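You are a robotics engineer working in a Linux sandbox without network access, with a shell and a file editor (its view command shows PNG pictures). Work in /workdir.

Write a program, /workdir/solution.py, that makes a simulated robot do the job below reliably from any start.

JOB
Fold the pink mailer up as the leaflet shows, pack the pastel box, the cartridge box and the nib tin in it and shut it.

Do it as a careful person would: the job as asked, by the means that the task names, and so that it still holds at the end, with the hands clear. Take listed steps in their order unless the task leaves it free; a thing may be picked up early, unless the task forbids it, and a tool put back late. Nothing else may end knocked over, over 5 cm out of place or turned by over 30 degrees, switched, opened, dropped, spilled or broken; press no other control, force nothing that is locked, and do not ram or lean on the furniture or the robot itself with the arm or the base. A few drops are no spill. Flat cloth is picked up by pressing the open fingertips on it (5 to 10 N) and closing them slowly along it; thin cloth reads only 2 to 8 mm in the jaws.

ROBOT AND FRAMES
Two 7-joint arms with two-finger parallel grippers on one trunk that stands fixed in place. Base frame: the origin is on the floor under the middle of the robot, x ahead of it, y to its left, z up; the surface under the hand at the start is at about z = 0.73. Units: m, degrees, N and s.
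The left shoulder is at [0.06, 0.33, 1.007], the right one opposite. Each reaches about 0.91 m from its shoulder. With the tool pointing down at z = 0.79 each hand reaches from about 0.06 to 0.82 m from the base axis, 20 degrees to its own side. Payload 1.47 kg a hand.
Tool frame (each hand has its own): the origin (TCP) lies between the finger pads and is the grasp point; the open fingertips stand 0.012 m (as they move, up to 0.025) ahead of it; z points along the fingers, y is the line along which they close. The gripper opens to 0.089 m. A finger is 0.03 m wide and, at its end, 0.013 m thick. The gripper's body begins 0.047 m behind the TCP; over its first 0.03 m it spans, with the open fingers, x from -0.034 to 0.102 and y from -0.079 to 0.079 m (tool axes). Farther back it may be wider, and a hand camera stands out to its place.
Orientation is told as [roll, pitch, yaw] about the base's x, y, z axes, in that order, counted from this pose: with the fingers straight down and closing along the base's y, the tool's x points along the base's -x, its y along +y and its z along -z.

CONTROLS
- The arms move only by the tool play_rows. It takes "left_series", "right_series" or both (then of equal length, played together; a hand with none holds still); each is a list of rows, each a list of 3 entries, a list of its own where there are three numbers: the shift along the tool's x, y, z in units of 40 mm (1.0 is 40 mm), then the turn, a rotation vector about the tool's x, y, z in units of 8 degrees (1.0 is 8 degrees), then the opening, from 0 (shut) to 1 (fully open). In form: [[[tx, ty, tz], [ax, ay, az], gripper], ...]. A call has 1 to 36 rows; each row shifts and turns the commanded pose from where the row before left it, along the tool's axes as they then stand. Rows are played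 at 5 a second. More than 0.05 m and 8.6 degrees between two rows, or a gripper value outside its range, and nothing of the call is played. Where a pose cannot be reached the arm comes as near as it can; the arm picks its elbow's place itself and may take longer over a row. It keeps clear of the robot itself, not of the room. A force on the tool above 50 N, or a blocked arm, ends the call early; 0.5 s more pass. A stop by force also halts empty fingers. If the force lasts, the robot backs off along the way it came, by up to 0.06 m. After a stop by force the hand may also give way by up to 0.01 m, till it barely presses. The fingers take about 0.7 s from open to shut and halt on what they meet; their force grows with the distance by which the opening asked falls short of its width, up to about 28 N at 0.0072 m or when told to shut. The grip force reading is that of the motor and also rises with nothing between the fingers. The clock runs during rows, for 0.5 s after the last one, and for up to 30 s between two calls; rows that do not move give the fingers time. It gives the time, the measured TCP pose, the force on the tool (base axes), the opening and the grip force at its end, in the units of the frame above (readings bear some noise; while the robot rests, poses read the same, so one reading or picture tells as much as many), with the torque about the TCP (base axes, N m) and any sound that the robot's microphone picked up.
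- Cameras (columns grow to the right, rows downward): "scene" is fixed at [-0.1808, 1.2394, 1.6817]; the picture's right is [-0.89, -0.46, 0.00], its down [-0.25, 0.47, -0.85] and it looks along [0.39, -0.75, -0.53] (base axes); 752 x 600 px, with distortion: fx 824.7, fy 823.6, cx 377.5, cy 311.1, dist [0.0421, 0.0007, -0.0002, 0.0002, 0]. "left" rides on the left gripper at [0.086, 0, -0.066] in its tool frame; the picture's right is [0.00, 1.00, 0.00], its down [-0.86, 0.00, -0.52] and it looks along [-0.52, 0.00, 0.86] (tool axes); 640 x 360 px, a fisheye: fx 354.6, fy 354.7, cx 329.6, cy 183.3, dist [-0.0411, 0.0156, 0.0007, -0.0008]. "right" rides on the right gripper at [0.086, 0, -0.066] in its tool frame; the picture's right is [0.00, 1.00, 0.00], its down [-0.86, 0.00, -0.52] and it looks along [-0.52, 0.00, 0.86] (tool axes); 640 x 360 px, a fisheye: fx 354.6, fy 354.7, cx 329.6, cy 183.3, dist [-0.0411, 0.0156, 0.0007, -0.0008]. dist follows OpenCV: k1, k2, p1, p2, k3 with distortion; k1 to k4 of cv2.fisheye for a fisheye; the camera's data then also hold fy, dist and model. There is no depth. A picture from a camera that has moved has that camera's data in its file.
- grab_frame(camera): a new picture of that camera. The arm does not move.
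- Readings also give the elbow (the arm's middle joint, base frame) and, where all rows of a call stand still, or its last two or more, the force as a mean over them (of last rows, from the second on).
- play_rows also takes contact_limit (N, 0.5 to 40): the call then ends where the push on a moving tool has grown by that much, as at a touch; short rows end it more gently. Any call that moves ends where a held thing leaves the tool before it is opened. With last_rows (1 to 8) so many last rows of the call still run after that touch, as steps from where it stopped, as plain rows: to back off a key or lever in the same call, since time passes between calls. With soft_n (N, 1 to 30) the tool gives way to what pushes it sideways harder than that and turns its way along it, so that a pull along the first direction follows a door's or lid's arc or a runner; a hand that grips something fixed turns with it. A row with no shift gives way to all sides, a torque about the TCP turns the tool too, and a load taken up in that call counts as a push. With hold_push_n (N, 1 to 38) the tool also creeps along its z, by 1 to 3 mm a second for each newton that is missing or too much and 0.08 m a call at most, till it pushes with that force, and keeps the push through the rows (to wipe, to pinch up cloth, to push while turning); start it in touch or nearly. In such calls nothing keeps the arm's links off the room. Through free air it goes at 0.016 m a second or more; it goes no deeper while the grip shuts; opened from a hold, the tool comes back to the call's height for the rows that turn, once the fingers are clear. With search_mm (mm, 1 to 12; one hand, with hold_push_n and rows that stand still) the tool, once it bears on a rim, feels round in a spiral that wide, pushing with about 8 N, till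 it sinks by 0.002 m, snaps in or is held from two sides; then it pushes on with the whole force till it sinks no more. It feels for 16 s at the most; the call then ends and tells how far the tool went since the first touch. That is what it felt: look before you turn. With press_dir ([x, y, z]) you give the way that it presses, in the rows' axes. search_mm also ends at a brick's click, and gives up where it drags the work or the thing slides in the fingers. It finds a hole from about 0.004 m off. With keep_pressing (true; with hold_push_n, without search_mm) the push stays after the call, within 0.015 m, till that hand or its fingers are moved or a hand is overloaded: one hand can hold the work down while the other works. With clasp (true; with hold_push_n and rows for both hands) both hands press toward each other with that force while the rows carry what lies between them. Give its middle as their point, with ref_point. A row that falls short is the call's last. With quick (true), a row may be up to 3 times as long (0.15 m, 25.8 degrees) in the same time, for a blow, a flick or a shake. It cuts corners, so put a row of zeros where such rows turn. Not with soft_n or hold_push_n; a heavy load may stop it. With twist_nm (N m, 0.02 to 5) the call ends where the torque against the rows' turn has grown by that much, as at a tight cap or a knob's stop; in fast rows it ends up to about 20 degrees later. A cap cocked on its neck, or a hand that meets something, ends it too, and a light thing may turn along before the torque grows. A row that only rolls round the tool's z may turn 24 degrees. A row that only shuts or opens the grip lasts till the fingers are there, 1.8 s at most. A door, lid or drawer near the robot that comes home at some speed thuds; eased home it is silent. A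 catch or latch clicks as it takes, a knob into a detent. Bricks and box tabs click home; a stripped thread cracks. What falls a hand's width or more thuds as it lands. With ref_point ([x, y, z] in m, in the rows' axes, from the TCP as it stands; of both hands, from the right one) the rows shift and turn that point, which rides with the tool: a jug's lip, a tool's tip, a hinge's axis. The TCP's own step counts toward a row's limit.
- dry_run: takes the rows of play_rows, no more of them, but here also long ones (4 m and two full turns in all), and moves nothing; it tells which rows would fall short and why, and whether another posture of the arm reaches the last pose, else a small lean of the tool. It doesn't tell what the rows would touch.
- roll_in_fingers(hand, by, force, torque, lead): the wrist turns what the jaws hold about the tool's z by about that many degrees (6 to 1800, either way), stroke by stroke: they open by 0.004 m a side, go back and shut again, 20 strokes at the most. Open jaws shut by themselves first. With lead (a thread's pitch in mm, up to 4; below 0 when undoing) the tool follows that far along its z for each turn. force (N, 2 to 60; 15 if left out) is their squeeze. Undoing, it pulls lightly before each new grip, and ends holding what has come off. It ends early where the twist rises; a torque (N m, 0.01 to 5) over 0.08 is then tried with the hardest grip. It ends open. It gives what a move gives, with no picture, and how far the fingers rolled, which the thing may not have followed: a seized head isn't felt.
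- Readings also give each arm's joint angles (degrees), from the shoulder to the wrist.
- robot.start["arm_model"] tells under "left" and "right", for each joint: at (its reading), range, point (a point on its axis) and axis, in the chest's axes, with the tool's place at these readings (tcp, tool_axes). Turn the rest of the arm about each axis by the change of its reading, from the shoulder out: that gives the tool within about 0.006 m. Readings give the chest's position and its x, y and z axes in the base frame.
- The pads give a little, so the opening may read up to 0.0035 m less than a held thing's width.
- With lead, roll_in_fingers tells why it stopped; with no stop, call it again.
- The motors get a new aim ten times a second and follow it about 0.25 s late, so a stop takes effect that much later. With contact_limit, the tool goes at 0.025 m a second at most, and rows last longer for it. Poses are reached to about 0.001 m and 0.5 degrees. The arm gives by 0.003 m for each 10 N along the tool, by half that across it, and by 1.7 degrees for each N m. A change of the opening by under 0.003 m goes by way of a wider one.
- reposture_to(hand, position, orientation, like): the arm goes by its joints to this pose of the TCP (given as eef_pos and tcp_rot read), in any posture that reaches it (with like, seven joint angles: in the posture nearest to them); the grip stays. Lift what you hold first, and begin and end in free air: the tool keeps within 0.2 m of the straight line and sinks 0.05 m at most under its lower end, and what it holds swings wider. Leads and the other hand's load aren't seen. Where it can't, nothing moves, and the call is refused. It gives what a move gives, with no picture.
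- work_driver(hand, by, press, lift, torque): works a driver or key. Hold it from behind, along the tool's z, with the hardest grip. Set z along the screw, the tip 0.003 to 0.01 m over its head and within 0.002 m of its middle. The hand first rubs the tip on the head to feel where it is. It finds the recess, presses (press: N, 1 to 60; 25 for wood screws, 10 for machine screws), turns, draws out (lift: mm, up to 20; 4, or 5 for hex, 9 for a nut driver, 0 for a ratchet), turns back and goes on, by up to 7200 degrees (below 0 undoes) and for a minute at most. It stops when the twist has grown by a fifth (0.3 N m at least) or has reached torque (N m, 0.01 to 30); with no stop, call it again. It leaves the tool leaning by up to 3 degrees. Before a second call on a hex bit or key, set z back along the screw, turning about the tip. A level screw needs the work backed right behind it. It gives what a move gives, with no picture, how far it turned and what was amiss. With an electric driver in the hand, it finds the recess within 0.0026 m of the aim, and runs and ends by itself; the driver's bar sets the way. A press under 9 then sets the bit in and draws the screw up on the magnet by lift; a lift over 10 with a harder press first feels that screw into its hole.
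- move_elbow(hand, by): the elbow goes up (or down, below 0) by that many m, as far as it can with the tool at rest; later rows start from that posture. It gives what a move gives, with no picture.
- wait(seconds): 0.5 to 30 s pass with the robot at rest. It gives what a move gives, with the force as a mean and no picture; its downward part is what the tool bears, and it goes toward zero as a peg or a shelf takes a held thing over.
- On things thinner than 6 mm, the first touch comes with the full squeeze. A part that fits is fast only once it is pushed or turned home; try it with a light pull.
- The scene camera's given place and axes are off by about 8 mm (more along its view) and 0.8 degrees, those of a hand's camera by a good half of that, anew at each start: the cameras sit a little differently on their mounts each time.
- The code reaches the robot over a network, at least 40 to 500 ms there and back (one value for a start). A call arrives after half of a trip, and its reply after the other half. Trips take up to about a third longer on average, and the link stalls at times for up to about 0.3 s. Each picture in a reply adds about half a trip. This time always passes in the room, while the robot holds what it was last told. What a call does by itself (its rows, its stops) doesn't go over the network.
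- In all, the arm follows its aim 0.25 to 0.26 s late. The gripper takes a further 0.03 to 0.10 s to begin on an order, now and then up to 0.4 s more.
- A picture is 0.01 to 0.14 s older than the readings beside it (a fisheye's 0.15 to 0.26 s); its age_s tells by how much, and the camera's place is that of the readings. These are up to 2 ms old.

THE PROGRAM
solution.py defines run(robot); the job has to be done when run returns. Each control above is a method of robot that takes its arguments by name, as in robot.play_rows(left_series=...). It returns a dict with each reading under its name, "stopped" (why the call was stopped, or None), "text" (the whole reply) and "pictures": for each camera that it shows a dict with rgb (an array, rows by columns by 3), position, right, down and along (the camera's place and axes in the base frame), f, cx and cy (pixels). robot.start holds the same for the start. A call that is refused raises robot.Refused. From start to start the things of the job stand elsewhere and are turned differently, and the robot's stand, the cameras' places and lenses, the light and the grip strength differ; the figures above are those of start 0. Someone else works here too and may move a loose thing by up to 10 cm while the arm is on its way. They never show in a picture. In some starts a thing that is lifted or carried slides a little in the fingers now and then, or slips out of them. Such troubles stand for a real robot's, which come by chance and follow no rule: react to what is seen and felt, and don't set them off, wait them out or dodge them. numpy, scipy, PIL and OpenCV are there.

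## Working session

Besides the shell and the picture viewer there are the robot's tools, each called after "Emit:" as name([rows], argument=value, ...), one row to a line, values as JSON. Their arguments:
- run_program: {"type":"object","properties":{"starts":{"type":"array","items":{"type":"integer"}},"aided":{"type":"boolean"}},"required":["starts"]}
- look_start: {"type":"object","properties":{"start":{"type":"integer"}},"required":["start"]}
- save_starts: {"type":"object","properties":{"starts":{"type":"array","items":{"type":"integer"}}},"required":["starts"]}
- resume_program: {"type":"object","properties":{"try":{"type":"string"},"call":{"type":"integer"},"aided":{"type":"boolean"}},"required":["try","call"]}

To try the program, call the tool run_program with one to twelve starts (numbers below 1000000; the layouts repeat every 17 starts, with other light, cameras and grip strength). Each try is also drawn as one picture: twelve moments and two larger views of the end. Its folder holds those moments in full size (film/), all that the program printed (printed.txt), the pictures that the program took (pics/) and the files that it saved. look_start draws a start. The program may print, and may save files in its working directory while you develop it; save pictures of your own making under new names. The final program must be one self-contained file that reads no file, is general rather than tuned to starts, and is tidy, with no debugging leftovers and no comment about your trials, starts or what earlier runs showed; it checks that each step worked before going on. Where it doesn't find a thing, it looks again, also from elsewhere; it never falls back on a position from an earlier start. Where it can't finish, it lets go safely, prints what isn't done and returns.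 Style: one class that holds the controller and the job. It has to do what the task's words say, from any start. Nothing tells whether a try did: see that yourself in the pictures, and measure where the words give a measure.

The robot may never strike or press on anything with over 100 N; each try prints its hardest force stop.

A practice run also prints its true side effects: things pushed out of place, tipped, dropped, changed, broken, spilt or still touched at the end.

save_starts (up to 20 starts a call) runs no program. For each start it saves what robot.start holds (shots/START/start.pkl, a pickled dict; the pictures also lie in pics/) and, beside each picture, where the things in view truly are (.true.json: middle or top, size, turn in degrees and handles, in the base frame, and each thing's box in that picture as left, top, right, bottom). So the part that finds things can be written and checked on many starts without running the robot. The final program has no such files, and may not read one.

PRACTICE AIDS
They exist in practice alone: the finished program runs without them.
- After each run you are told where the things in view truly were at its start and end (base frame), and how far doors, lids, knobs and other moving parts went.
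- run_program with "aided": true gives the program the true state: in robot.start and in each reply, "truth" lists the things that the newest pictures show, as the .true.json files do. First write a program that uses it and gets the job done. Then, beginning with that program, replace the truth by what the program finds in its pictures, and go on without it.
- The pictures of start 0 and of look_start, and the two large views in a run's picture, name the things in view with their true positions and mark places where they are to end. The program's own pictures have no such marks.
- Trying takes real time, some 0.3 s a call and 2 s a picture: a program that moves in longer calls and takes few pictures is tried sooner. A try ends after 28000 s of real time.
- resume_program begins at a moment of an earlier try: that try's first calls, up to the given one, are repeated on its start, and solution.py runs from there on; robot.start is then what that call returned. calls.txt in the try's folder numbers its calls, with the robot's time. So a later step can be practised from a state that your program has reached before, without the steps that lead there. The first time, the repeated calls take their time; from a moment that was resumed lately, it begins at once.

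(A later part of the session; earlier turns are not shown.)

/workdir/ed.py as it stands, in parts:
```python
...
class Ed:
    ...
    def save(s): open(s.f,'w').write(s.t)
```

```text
truly, at the end (base frame, m): pink mailer middle [0.497, -0.077, 0.731], turned -91.0 degrees; pastel box middle [0.495, -0.08, 0.742], turned -1.0 degrees; pink mailer inside top [0.501, -0.077, 0.733], turned -91.0 degrees; cartridge box middle [0.487, -0.125, 0.741], turned 179.0 degrees; nib tin middle [0.489, -0.033, 0.741], turned 178.0 degrees; pink mailer lid middle [0.498, -0.077, 0.784], turned to 91.4 degrees (shut 90.0, open 0.0); pink mailer left wall top middle [0.498, 0.008, 0.787], turned to 79.5 degrees (shut 90.0, open 0.0); pink mailer front wall middle [0.448, -0.076, 0.759], turned to 89.2 degrees (shut 90.0, open 0.0); pink mailer tuck flap middle [0.451, -0.076, 0.758], turned to 88.1 degrees (shut 90.0, open 0.0); pink mailer left lid wing middle [0.499, -0.001, 0.764], turned to 93.8 degrees (shut 90.0, open 0.0); pink mailer left front ear middle [0.47, 0.009, 0.758], turned to 89.4 degrees (shut 90.0, open 0.0); pink mailer left inner wall middle [0.498, 0.005, 0.761], turned to 99.6 degrees (shut 90.0, open 0.0); pink mailer left outer wall middle [0.498, 0.012, 0.759], turned to 89.6 degrees (shut 90.0, open 0.0); pink mailer right wall top middle [0.497, -0.162, 0.787], turned to 82.2 degrees (shut 90.0, open 0.0); pink mailer back wall middle [0.546, -0.077, 0.759], turned to 91.3 degrees (shut 90.0, open 0.0); pink mailer right lid wing middle [0.498, -0.153, 0.764], turned to 93.8 degrees (shut 90.0, open 0.0)
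truly, parts that move: pink mailer tuck flap turns from 90 (shut) to 0 (open) degrees: 0.1 at the start, -0 to 117.6 on the way, 88.1 at the end; pink mailer right lid wing turns from 90 (shut) to 0 (open) degrees: 0.2 at the start, -0.2 to 172 on the way, 93.8 at the end; pink mailer lid turns from 90 (shut) to 0 (open) degrees: 0.1 at the start, -5 to 91.5 on the way, 91.4 at the end; pink mailer right back ear turns from 90 (shut) to 0 (open) degrees: 0.1 at the start, -39.5 to 148.5 on the way, 89.4 at the end; pink mailer right inner wall turns from 90 (shut) to 0 (open) degrees: 0.2 at the start, -0.1 to 124.1 on the way, 96.9 at the end; pink mailer back wall turns from 90 (shut) to 0 (open) degrees: 1 at the start, -0 to 92.8 on the way, 91.3 at the end; pink mailer left lid wing turns from 90 (shut) to 0 (open) degrees: 0.3 at the start, 0.2 to 172 on the way, 93.8 at the end; pink mailer right wall top turns from 90 (shut) to 0 (open) degrees: 0.3 at the start, -0 to 85.4 on the way, 82.2 at the end
The mailer is folded, packed and shut.

start 344: the program ran to its end; ended at 880 s after 359 calls; force stops 0; side effects: none; picture: runs/163_start344/film.png
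truly, at the start (base frame, m): pink mailer middle [0.539, -0.137, 0.731], turned -76.0 degrees; pastel box middle [0.48, 0.156, 0.739], turned 63.0 degrees; pink mailer inside top [0.543, -0.136, 0.733], turned -76.0 degrees; cartridge box middle [0.624, 0.083, 0.738], turned -16.0 degrees; nib tin middle [0.734, 0.051, 0.738], turned -31.0 degrees; pink mailer front wall middle [0.465, -0.156, 0.731], turned to 0.0 degrees (shut 90.0, open 0.0); pink mailer left front ear middle [0.441, -0.052, 0.731], turned to -0.0 degrees (shut 90.0, open 0.0); pink mailer right front ear middle [0.491, -0.258, 0.731], turned to -0.0 degrees (shut 90.0, open 0.0); pink mailer left outer wall middle [0.511, -0.025, 0.731], turned to -0.0 degrees (shut 90.0, open 0.0); pink mailer right outer wall middle [0.566, -0.25, 0.731], turned to -0.0 degrees (shut 90.0, open 0.0); pink mailer left wall top middle [0.504, 0.005, 0.731], turned to -0.0 degrees (shut 90.0, open 0.0); pink mailer right wall top middle [0.574, -0.28, 0.731], turned to -0.0 degrees (shut 90.0, open 0.0); pink mailer back wall middle [0.613, -0.119, 0.731], turned to -0.0 degrees (shut 90.0, open 0.0); pink mailer left inner wall middle [0.497, 0.034, 0.731], turned to -0.0 degrees (shut 90.0, open 0.0); pink mailer right inner wall middle [0.581, -0.309, 0.731], turned to -0.0 degrees (shut 90.0, open 0.0); yellow art marker cap middle [0.478, 0.236, 0.74], turned 102.0 degrees
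truly, at the end (base frame, m): pink mailer middle [0.468, -0.02, 0.731], turned -89.0 degrees; pastel box middle [0.467, -0.024, 0.742], turned -180.0 degrees; pink mailer inside top [0.472, -0.02, 0.733], turned -89.0 degrees; cartridge box middle [0.46, -0.069, 0.741], turned 0.0 degrees; nib tin middle [0.455, 0.022, 0.741], turned 0.0 degrees; pink mailer lid middle [0.468, -0.02, 0.784], turned to 91.4 degrees (shut 90.0, open 0.0); pink mailer left wall top middle [0.466, 0.065, 0.787], turned to 76.4 degrees (shut 90.0, open 0.0); pink mailer front wall middle [0.418, -0.021, 0.759], turned to 89.0 degrees (shut 90.0, open 0.0); pink mailer tuck flap middle [0.421, -0.021, 0.758], turned to 88.1 degrees (shut 90.0, open 0.0); pink mailer left lid wing middle [0.467, 0.056, 0.764], turned to 94.8 degrees (shut 90.0, open 0.0); pink mailer left inner wall middle [0.466, 0.062, 0.761], turned to 102.7 degrees (shut 90.0, open 0.0); pink mailer left front ear middle [0.438, 0.065, 0.758], turned to 89.4 degrees (shut 90.0, open 0.0); pink mailer left outer wall middle [0.466, 0.069, 0.759], turned to 89.7 degrees (shut 90.0, open 0.0); pink mailer right wall top middle [0.469, -0.105, 0.787], turned to 78.1 degrees (shut 90.0, open 0.0); pink mailer back wall middle [0.516, -0.019, 0.759], turned to 91.4 degrees (shut 90.0, open 0.0); pink mailer right lid wing middle [0.47, -0.095, 0.764], turned to 93.9 degrees (shut 90.0, open 0.0)
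truly, parts that move: pink mailer front wall turns from 90 (shut) to 0 (open) degrees: 0 at the start, -0.1 to 146.4 on the way, 89 at the end; pink mailer left front ear turns from 90 (shut) to 0 (open) degrees: -0 at the start, -27.9 to 172 on the way, 89.4 at the end; pink mailer right front ear turns from 90 (shut) to 0 (open) degrees: -0 at the start, -27.9 to 170 on the way, 89.4 at the end; pink mailer left outer wall turns from 90 (shut) to 0 (open) degrees: -0 at the start, -12.3 to 90.5 on the way, 89.7 at the end; pink mailer right outer wall turns from 90 (shut) to 0 (open) degrees: -0 at the start, -0 to 90.5 on the way, 89.6 at the end; pink mailer left wall top turns from 90 (shut) to 0 (open) degrees: -0 at the start, -0.3 to 79.8 on the way, 76.4 at the end; pink mailer right wall top turns from 90 (shut) to 0 (open) degrees: -0 at the start, -0 to 80.7 on the way, 78.1 at the end; pink mailer back wall turns from 90 (shut) to 0 (open) degrees: -0 at the start, -0 to 92.8 on the way, 91.4 at the end
The mailer is folded, packed and shut.

start 345: the program ran to its end; ended at 612 s after 212 calls; force stops 0; side effects: none; picture: runs/163_start345/film.png
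truly, at the start (base frame, m): pink mailer middle [0.637, -0.206, 0.733], turned -112.0 degrees; pastel box middle [0.519, 0.044, 0.739], turned 146.0 degrees; pink mailer inside top [0.641, -0.208, 0.734], turned -112.0 degrees; cartridge box middle [0.692, 0.157, 0.738], turned 72.0 degrees; nib tin middle [0.61, 0.038, 0.738], turned 89.0 degrees; pink mailer right front ear middle [0.527, -0.276, 0.732], turned to 1.0 degrees (shut 90.0, open 0.0); pink mailer right wall top middle [0.581, -0.342, 0.731], turned to 0.1 degrees (shut 90.0, open 0.0); pink mailer right inner wall middle [0.569, -0.37, 0.732], turned to 0.1 degrees (shut 90.0, open 0.0); pink mailer right outer wall middle [0.593, -0.314, 0.731], turned to 0.9 degrees (shut 90.0, open 0.0); yellow art marker cap middle [0.528, 0.236, 0.74], turned 102.0 degrees; pink mailer front wall middle [0.567, -0.177, 0.733], turned to 0.1 degrees (shut 90.0, open 0.0); blue art marker cap middle [0.507, 0.286, 0.74], turned 102.0 degrees; album spacer middle [0.476, -0.488, 0.747], turned -90.0 degrees; album spacer middle [0.52, -0.488, 0.747], turned -90.0 degrees; album spacer middle [0.564, -0.488, 0.747], turned -90.0 degrees; spacer rest middle [0.542, -0.488, 0.738], turned 0.0 degrees
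truly, at the end (base frame, m): pink mailer middle [0.522, -0.136, 0.732], turned -86.0 degrees; pastel box middle [0.721, 0.239, 0.739], turned 90.0 degrees; pink mailer inside top [0.526, -0.135, 0.733], turned -86.0 degrees; cartridge box middle [0.694, 0.14, 0.738], turned 90.0 degrees; nib tin middle [0.578, 0.169, 0.738], turned -90.0 degrees; pink mailer left inner wall middle [0.51, 0.041, 0.731], turned to 0.2 degrees (shut 90.0, open 0.0); pink mailer left wall top middle [0.512, 0.011, 0.732], turned to -0.2 degrees (shut 90.0, open 0.0); pink mailer left lid wing middle [0.6, -0.033, 0.828], turned to 0.3 degrees (shut 90.0, open 0.0); pink mailer left front ear middle [0.458, -0.036, 0.758], turned to -23.2 degrees (shut 90.0, open 0.0); pink mailer left outer wall middle [0.514, -0.02, 0.732], turned to -0.0 degrees (shut 90.0, open 0.0); pink mailer left back ear middle [0.578, -0.026, 0.754], turned to -17.2 degrees (shut 90.0, open 0.0); pink mailer right front ear middle [0.472, -0.244, 0.757], turned to -23.2 degrees (shut 90.0, open 0.0); pink mailer right lid wing middle [0.614, -0.226, 0.828], turned to 0.7 degrees (shut 90.0, open 0.0); yellow art marker cap middle [0.528, 0.236, 0.74], turned 102.0 degrees; pink mailer lid middle [0.607, -0.13, 0.827], turned to -1.4 degrees (shut 90.0, open 0.0); pink mailer right wall top middle [0.533, -0.282, 0.732], turned to -0.5 degrees (shut 90.0, open 0.0)
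truly, parts that move: pink mailer right front ear turns from 90 (shut) to 0 (open) degrees: 1 at the start, -44 to 1.1 on the way, -23.2 at the end; pink mailer right wall top turns from 90 (shut) to 0 (open) degrees: 0.1 at the start, -1.2 to 1.3 on the way, -0.5 at the end; pink mailer right inner wall turns from 90 (shut) to 0 (open) degrees: 0.1 at the start, 0.1 to 1.3 on the way, 0.8 at the end; pink mailer right outer wall turns from 90 (shut) to 0 (open) degrees: 0.9 at the start, -0.1 to 2.6 on the way, 1.4 at the end; pink mailer front wall turns from 90 (shut) to 0 (open) degrees: 0.1 at the start, -0 to 150.6 on the way, 89.7 at the end; pink mailer right back ear turns from 90 (shut) to 0 (open) degrees: 1.3 at the start, -37.6 to 90.2 on the way, -6.1 at the end; pink mailer left front ear turns from 90 (shut) to 0 (open) degrees: -0.1 at the start, -44 to 0.1 on the way, -23.2 at the end; pink mailer back wall turns from 90 (shut) to 0 (open) degrees: -0 at the start, -0.4 to 87.8 on the way, 70 at the end
Stopped: the back wall would not stay up. Not done: the back wall, the right ears, the left ears, the left wall, the right wall, the tuck flap and wings, packing, shutting the lid.

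start 346: the program ran to its end; ended at 911 s after 372 calls; force stops 0; side effects: none; picture: runs/163_start346/film.png
truly, at the start (base frame, m): pink mailer middle [0.61, -0.076, 0.731], turned 153.0 degrees; pastel box middle [0.48, 0.109, 0.739], turned -24.0 degrees; pink mailer inside top [0.609, -0.079, 0.733], turned 153.0 degrees; cartridge box middle [0.742, 0.167, 0.738], turned -146.0 degrees; nib tin middle [0.595, 0.11, 0.738], turned 103.0 degrees; pink mailer right lid wing middle [0.455, -0.166, 0.731], turned to 0.0 degrees (shut 90.0, open 0.0); yellow art marker cap middle [0.428, 0.236, 0.74], turned 102.0 degrees; pink mailer right back ear middle [0.482, -0.094, 0.731], turned to 0.0 degrees (shut 90.0, open 0.0); blue art marker cap middle [0.407, 0.286, 0.74], turned 102.0 degrees; teal art marker cap middle [0.52, 0.239, 0.74], turned 82.0 degrees; pink mailer lid middle [0.541, -0.21, 0.731], turned to -0.0 degrees (shut 90.0, open 0.0); pink mailer tuck flap middle [0.508, -0.273, 0.731], turned to -0.0 degrees (shut 90.0, open 0.0); pink mailer back wall middle [0.575, -0.144, 0.731], turned to -0.0 degrees (shut 90.0, open 0.0); orange art marker cap middle [0.536, 0.291, 0.74], turned 89.0 degrees; red art marker cap middle [0.417, 0.347, 0.74], turned 87.0 degrees; pink mailer right outer wall middle [0.507, -0.022, 0.731], turned to -0.0 degrees (shut 90.0, open 0.0)
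truly, at the end (base frame, m): pink mailer middle [0.493, -0.03, 0.731], turned -91.0 degrees; pastel box middle [0.492, -0.033, 0.742], turned -2.0 degrees; pink mailer inside top [0.497, -0.03, 0.733], turned -91.0 degrees; cartridge box middle [0.485, -0.079, 0.741], turned 178.0 degrees; nib tin middle [0.484, 0.016, 0.741], turned -3.0 degrees; pink mailer lid middle [0.494, -0.03, 0.784], turned to 91.4 degrees (shut 90.0, open 0.0); pink mailer left wall top middle [0.495, 0.056, 0.787], turned to 79.7 degrees (shut 90.0, open 0.0); pink mailer front wall middle [0.444, -0.029, 0.759], turned to 89.0 degrees (shut 90.0, open 0.0); pink mailer tuck flap middle [0.447, -0.029, 0.758], turned to 88.1 degrees (shut 90.0, open 0.0); pink mailer left lid wing middle [0.496, 0.046, 0.764], turned to 93.1 degrees (shut 90.0, open 0.0); pink mailer left front ear middle [0.466, 0.056, 0.758], turned to 89.4 degrees (shut 90.0, open 0.0); pink mailer left inner wall middle [0.495, 0.052, 0.761], turned to 99.4 degrees (shut 90.0, open 0.0); pink mailer left outer wall middle [0.495, 0.059, 0.759], turned to 89.6 degrees (shut 90.0, open 0.0); pink mailer right wall top middle [0.492, -0.115, 0.787], turned to 80.7 degrees (shut 90.0, open 0.0); pink mailer back wall middle [0.542, -0.03, 0.759], turned to 91.4 degrees (shut 90.0, open 0.0); pink mailer right lid wing middle [0.493, -0.105, 0.764], turned to 93.6 degrees (shut 90.0, open 0.0)
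truly, parts that move: pink mailer right lid wing turns from 90 (shut) to 0 (open) degrees: 0 at the start, 0 to 172 on the way, 93.6 at the end; pink mailer right back ear turns from 90 (shut) to 0 (open) degrees: 0 at the start, -37.7 to 149 on the way, 89.4 at the end; pink mailer lid turns from 90 (shut) to 0 (open) degrees: -0 at the start, -4.4 to 91.4 on the way, 91.4 at the end; pink mailer tuck flap turns from 90 (shut) to 0 (open) degrees: -0 at the start, -0 to 110.9 on the way, 88.1 at the end; pink mailer back wall turns from 90 (shut) to 0 (open) degrees: -0 at the start, -0 to 92.7 on the way, 91.4 at the end; pink mailer right outer wall turns from 90 (shut) to 0 (open) degrees: -0 at the start, -0 to 90.6 on the way, 89.6 at the end; pink mailer right wall top turns from 90 (shut) to 0 (open) degrees: -0 at the start, -0 to 83.6 on the way, 80.7 at the end; pink mailer right inner wall turns from 90 (shut) to 0 (open) degrees: -0 at the start, -0 to 124.2 on the way, 98.4 at the end
The mailer is folded, packed and shut.

start 347: the program ran to its end; ended at 1038 s after 372 calls; force stops 1, the hardest at 50 N; side effects: none; picture: runs/163_start347/film.png
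truly, at the start (base frame, m): pink mailer middle [0.437, -0.103, 0.731], turned 153.0 degrees; pastel box middle [0.569, 0.239, 0.739], turned -79.0 degrees; pink mailer inside top [0.435, -0.107, 0.733], turned 153.0 degrees; cartridge box middle [0.627, 0.059, 0.738], turned 164.0 degrees; nib tin middle [0.417, 0.169, 0.738], turned -126.0 degrees; pink mailer back wall middle [0.403, -0.172, 0.731], turned to -0.0 degrees (shut 90.0, open 0.0); pink mailer left back ear middle [0.498, -0.218, 0.731], turned to 0.0 degrees (shut 90.0, open 0.0); pink mailer lid middle [0.369, -0.239, 0.731], turned to -0.0 degrees (shut 90.0, open 0.0); pink mailer left outer wall middle [0.541, -0.155, 0.731], turned to -0.0 degrees (shut 90.0, open 0.0); pink mailer left lid wing middle [0.456, -0.282, 0.731], turned to 0.0 degrees (shut 90.0, open 0.0); pink mailer right back ear middle [0.309, -0.123, 0.731], turned to 0.0 degrees (shut 90.0, open 0.0); pink mailer left wall top middle [0.568, -0.169, 0.731], turned to -0.0 degrees (shut 90.0, open 0.0); pink mailer front wall middle [0.471, -0.035, 0.731], turned to 0.0 degrees (shut 90.0, open 0.0); yellow art marker cap middle [0.378, 0.286, 0.74], turned 102.0 degrees; pink mailer right lid wing middle [0.283, -0.196, 0.731], turned to 0.0 degrees (shut 90.0, open 0.0); teal art marker cap middle [0.47, 0.289, 0.74], turned 82.0 degrees
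truly, at the end (base frame, m): pink mailer middle [0.494, -0.019, 0.731], turned -88.0 degrees; pastel box middle [0.493, -0.021, 0.742], turned -179.0 degrees; pink mailer inside top [0.498, -0.019, 0.733], turned -88.0 degrees; cartridge box middle [0.488, -0.067, 0.741], turned -179.0 degrees; nib tin middle [0.482, 0.023, 0.741], turned 1.0 degrees; pink mailer lid middle [0.494, -0.019, 0.784], turned to 91.4 degrees (shut 90.0, open 0.0); pink mailer left wall top middle [0.491, 0.066, 0.787], turned to 77.0 degrees (shut 90.0, open 0.0); pink mailer front wall middle [0.444, -0.021, 0.759], turned to 89.1 degrees (shut 90.0, open 0.0); pink mailer tuck flap middle [0.447, -0.021, 0.758], turned to 88.1 degrees (shut 90.0, open 0.0); pink mailer left lid wing middle [0.493, 0.056, 0.764], turned to 94.3 degrees (shut 90.0, open 0.0); pink mailer left inner wall middle [0.491, 0.062, 0.761], turned to 102.0 degrees (shut 90.0, open 0.0); pink mailer left front ear middle [0.463, 0.065, 0.758], turned to 89.4 degrees (shut 90.0, open 0.0); pink mailer left outer wall middle [0.491, 0.069, 0.759], turned to 89.6 degrees (shut 90.0, open 0.0); pink mailer right wall top middle [0.496, -0.105, 0.787], turned to 80.0 degrees (shut 90.0, open 0.0); pink mailer back wall middle [0.542, -0.018, 0.759], turned to 91.4 degrees (shut 90.0, open 0.0); pink mailer right lid wing middle [0.497, -0.095, 0.764], turned to 94.3 degrees (shut 90.0, open 0.0)
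truly, parts that move: pink mailer back wall turns from 90 (shut) to 0 (open) degrees: -0 at the start, -0 to 92.8 on the way, 91.4 at the end; pink mailer left back ear turns from 90 (shut) to 0 (open) degrees: 0 at the start, -37.3 to 146.2 on the way, 89.4 at the end; pink mailer lid turns from 90 (shut) to 0 (open) degrees: -0 at the start, -5.2 to 91.4 on the way, 91.4 at the end; pink mailer left outer wall turns from 90 (shut) to 0 (open) degrees: -0 at the start, -12.7 to 90.5 on the way, 89.6 at the end; pink mailer left lid wing turns from 90 (shut) to 0 (open) degrees: 0 at the start, 0 to 172 on the way, 94.3 at the end; pink mailer right back ear turns from 90 (shut) to 0 (open) degrees: 0 at the start, -38.6 to 146 on the way, 89.4 at the end; pink mailer left wall top turns from 90 (shut) to 0 (open) degrees: -0 at the start, -0.2 to 81.4 on the way, 77 at the end; pink mailer front wall turns from 90 (shut) to 0 (open) degrees: 0 at the start, 0 to 146.8 on the way, 89.1 at the end
The mailer is folded, packed and shut.

start 348: the program ran to its end; ended at 881 s after 373 calls; force stops 0; side effects: none; picture: runs/163_start348/film.png
truly, at the start (base frame, m): pink mailer middle [0.353, -0.044, 0.731], turned -135.0 degrees; pastel box middle [0.279, 0.113, 0.739], turned 154.0 degrees; pink mailer inside top [0.356, -0.047, 0.733], turned -135.0 degrees; cartridge box middle [0.433, 0.189, 0.738], turned 19.0 degrees; nib tin middle [0.573, 0.104, 0.738], turned 36.0 degrees; pink mailer lid middle [0.46, -0.151, 0.731], turned to -0.0 degrees (shut 90.0, open 0.0); pink mailer back wall middle [0.407, -0.098, 0.731], turned to -0.0 degrees (shut 90.0, open 0.0); pink mailer right lid wing middle [0.392, -0.22, 0.731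], turned to 0.0 degrees (shut 90.0, open 0.0); pink mailer tuck flap middle [0.51, -0.201, 0.731], turned to -0.0 degrees (shut 90.0, open 0.0); pink mailer right back ear middle [0.331, -0.172, 0.731], turned to 0.0 degrees (shut 90.0, open 0.0); pink mailer left lid wing middle [0.529, -0.083, 0.731], turned to 0.0 degrees (shut 90.0, open 0.0); teal art marker cap middle [0.42, 0.339, 0.74], turned 82.0 degrees; yellow art marker cap middle [0.328, 0.336, 0.74], turned 102.0 degrees; pink mailer left back ear middle [0.481, -0.022, 0.731], turned to 0.0 degrees (shut 90.0, open 0.0); orange art marker cap middle [0.436, 0.391, 0.74], turned 89.0 degrees; blue art marker cap middle [0.307, 0.386, 0.74], turned 102.0 degrees
truly, at the end (base frame, m): pink mailer middle [0.494, -0.02, 0.731], turned -91.0 degrees; pastel box middle [0.488, -0.024, 0.742], turned 179.0 degrees; pink mailer inside top [0.498, -0.02, 0.733], turned -91.0 degrees; cartridge box middle [0.482, -0.071, 0.741], turned 178.0 degrees; nib tin middle [0.482, 0.022, 0.741], turned 178.0 degrees; pink mailer lid middle [0.494, -0.02, 0.784], turned to 91.4 degrees (shut 90.0, open 0.0); pink mailer left wall top middle [0.495, 0.065, 0.787], turned to 75.3 degrees (shut 90.0, open 0.0); pink mailer front wall middle [0.444, -0.019, 0.759], turned to 88.6 degrees (shut 90.0, open 0.0); pink mailer tuck flap middle [0.447, -0.019, 0.758], turned to 88.1 degrees (shut 90.0, open 0.0); pink mailer left lid wing middle [0.496, 0.056, 0.764], turned to 93.4 degrees (shut 90.0, open 0.0); pink mailer left front ear middle [0.467, 0.065, 0.758], turned to 89.4 degrees (shut 90.0, open 0.0); pink mailer left inner wall middle [0.495, 0.061, 0.762], turned to 103.7 degrees (shut 90.0, open 0.0); pink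 mailer left outer wall middle [0.495, 0.068, 0.759], turned to 89.7 degrees (shut 90.0, open 0.0); pink mailer right wall top middle [0.492, -0.105, 0.787], turned to 81.3 degrees (shut 90.0, open 0.0); pink mailer back wall middle [0.542, -0.021, 0.759], turned to 91.4 degrees (shut 90.0, open 0.0); pink mailer right lid wing middle [0.493, -0.096, 0.764], turned to 93.5 degrees (shut 90.0, open 0.0)
truly, parts that move: pink mailer lid turns from 90 (shut) to 0 (open) degrees: -0 at the start, -4.3 to 91.4 on the way, 91.4 at the end; pink mailer back wall turns from 90 (shut) to 0 (open) degrees: -0 at the start, -0 to 92.8 on the way, 91.4 at the end; pink mailer right lid wing turns from 90 (shut) to 0 (open) degrees: 0 at the start, -0.2 to 172 on the way, 93.5 at the end; pink mailer tuck flap turns from 90 (shut) to 0 (open) degrees: -0 at the start, -0 to 111.2 on the way, 88.1 at the end; pink mailer right back ear turns from 90 (shut) to 0 (open) degrees: 0 at the start, -39.3 to 146.6 on the way, 89.4 at the end; pink mailer left lid wing turns from 90 (shut) to 0 (open) degrees: 0 at the start, 0 to 172 on the way, 93.4 at the end; pink mailer left back ear turns from 90 (shut) to 0 (open) degrees: 0 at the start, -38.2 to 146 on the way, 89.4 at the end; pink mailer left front ear turns from 90 (shut) to 0 (open) degrees: -0 at the start, -27.9 to 172 on the way, 89.4 at the end
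The mailer is folded, packed and shut.

start 349: the program ran to its end; ended at 924 s after 369 calls; force stops 0; side effects: none; picture: runs/163_start349/film.png
truly, at the start (base frame, m): pink mailer middle [0.509, -0.264, 0.731], turned -62.0 degrees; pastel box middle [0.487, 0.055, 0.739], turned -98.0 degrees; pink mailer inside top [0.513, -0.262, 0.733], turned -62.0 degrees; cartridge box middle [0.724, 0.031, 0.738], turned -136.0 degrees; nib tin middle [0.567, 0.03, 0.738], turned -178.0 degrees; pink mailer front wall middle [0.442, -0.3, 0.731], turned to 0.0 degrees (shut 90.0, open 0.0); pink mailer right front ear middle [0.492, -0.393, 0.731], turned to -0.0 degrees (shut 90.0, open 0.0); pink mailer left front ear middle [0.393, -0.206, 0.731], turned to -0.0 degrees (shut 90.0, open 0.0); pink mailer right outer wall middle [0.563, -0.367, 0.731], turned to -0.0 degrees (shut 90.0, open 0.0); yellow art marker cap middle [0.428, 0.136, 0.74], turned 102.0 degrees; blue art marker cap middle [0.407, 0.186, 0.74], turned 102.0 degrees; pink mailer right wall top middle [0.578, -0.394, 0.731], turned to -0.0 degrees (shut 90.0, open 0.0); pink mailer left outer wall middle [0.455, -0.162, 0.731], turned to -0.0 degrees (shut 90.0, open 0.0); pink mailer back wall middle [0.577, -0.228, 0.731], turned to -0.0 degrees (shut 90.0, open 0.0); pink mailer right inner wall middle [0.592, -0.421, 0.731], turned to -0.0 degrees (shut 90.0, open 0.0); pink mailer left wall top middle [0.44, -0.135, 0.731], turned to -0.0 degrees (shut 90.0, open 0.0)
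truly, at the end (base frame, m): pink mailer middle [0.489, -0.129, 0.731], turned -90.0 degrees; pink mailer lid middle [0.49, -0.129, 0.784], turned to 91.4 degrees (shut 90.0, open 0.0); pink mailer right wall top middle [0.489, -0.214, 0.787], turned to 82.5 degrees (shut 90.0, open 0.0); pink mailer front wall middle [0.44, -0.129, 0.759], turned to 88.2 degrees (shut 90.0, open 0.0); pink mailer tuck flap middle [0.443, -0.129, 0.758], turned to 88.1 degrees (shut 90.0, open 0.0); pink mailer right lid wing middle [0.49, -0.205, 0.764], turned to 94.1 degrees (shut 90.0, open 0.0); pink mailer right inner wall middle [0.489, -0.211, 0.761], turned to 96.7 degrees (shut 90.0, open 0.0); pink mailer right outer wall middle [0.489, -0.218, 0.759], turned to 89.5 degrees (shut 90.0, open 0.0); pink mailer left wall top middle [0.49, -0.044, 0.787], turned to 75.5 degrees (shut 90.0, open 0.0); pink mailer back wall middle [0.538, -0.129, 0.759], turned to 91.4 degrees (shut 90.0, open 0.0); pink mailer left lid wing middle [0.491, -0.054, 0.764], turned to 94.0 degrees (shut 90.0, open 0.0); pink mailer left inner wall middle [0.49, -0.048, 0.762], turned to 103.5 degrees (shut 90.0, open 0.0); pink mailer left front ear middle [0.461, -0.044, 0.758], turned to 89.4 degrees (shut 90.0, open 0.0); pink mailer left outer wall middle [0.49, -0.041, 0.759], turned to 89.7 degrees (shut 90.0, open 0.0); yellow art marker cap middle [0.428, 0.136, 0.74], turned 102.0 degrees; teal art marker cap middle [0.52, 0.139, 0.74], turned 82.0 degrees
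truly, parts that move: pink mailer front wall turns from 90 (shut) to 0 (open) degrees: 0 at the start, -0.1 to 145.2 on the way, 88.2 at the end; pink mailer right front ear turns from 90 (shut) to 0 (open) degrees: -0 at the start, -24.9 to 172 on the way, 89.4 at the end; pink mailer left front ear turns from 90 (shut) to 0 (open) degrees: -0 at the start, -24.9 to 172 on the way, 89.4 at the end; pink mailer right outer wall turns from 90 (shut) to 0 (open) degrees: -0 at the start, -0 to 90.5 on the way, 89.5 at the end; pink mailer right wall top turns from 90 (shut) to 0 (open) degrees: -0 at the start, -0 to 85.8 on the way, 82.5 at the end; pink mailer left outer wall turns from 90 (shut) to 0 (open) degrees: -0 at the start, -11.2 to 90.5 on the way, 89.7 at the end; pink mailer back wall turns from 90 (shut) to 0 (open) degrees: -0 at the start, -0 to 92.9 on the way, 91.4 at the end; pink mailer right inner wall turns from 90 (shut) to 0 (open) degrees: -0 at the start, -0 to 122.2 on the way, 96.7 at the end
The mailer is folded, packed and shut.
```

```bash
cd /workdir; python - <<'E'
from PIL import Image, ImageDraw
import glob
def sheet(fs,name,W=480,H=270,n=4):
    im=Image.new('RGB',(W*n,H*((len(fs)+n-1)//n)))
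    for i,f in enumerate(fs):
        a=Image.open(f).convert('RGB').resize((W,H));ImageDraw.Draw(a).text((5,5),f.split('/')[-1],fill='yellow');im.paste(a,((i%n)*W,(i//n)*H))
    im.save(name)
fs=sorted(glob.glob('runs/163_start345/pics/*.png'));sheet(fs[-12:],'m.png')
fs=[f for f in sorted(glob.glob('runs/163_start343/pics/*.png'))];print(len(fs));sheet([f for f in fs if 'left' in f][:28],'m2.png')
E
tail -32 runs/163_start345/calls.txt | tr '\n' ';'; ls runs/163_start343/film runs/163_start345/film | tr '\n' ' '
```

```text
73
181 501.6 s grab_frame;182 505.0 s play_rows;183 507.9 s play_rows;184 508.3 s grab_frame;185 511.3 s play_rows;186 515.2 s play_rows;187 516.9 s play_rows;188 518.4 s play_rows;189 519.9 s play_rows;190 522.1 s play_rows;191 522.5 s grab_frame;192 526.5 s play_rows;193 529.2 s play_rows;194 531.5 s play_rows;195 533.0 s play_rows;196 534.5 s play_rows;197 539.2 s play_rows;198 541.7 s play_rows;199 544.0 s play_rows;200 546.6 s play_rows;201 549.4 s play_rows;202 553.0 s play_rows;203 554.5 s play_rows;204 556.0 s play_rows;205 563.7 s play_rows;206 592.6 s wait;207 595.9 s play_rows;208 599.8 s play_rows;209 605.0 s reposture_to;210 608.5 s play_rows;211 608.9 s grab_frame;212 612.0 s play_rows;runs/163_start343/film: 00_0s.png 01_53s.png 02_95s.png 03_135s.png 04_195s.png 05_278s.png 06_349s.png 07_491s.png 08_717s.png 09_891s.png 10_1047s.png 11_1183s.png  runs/163_start345/film: 00_0s.png 01_30s.png 02_65s.png 03_94s.png 04_120s.png 05_154s.png 06_189s.png 07_242s.png 08_304s.png 09_381s.png 10_496s.png 11_612s.png 
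```

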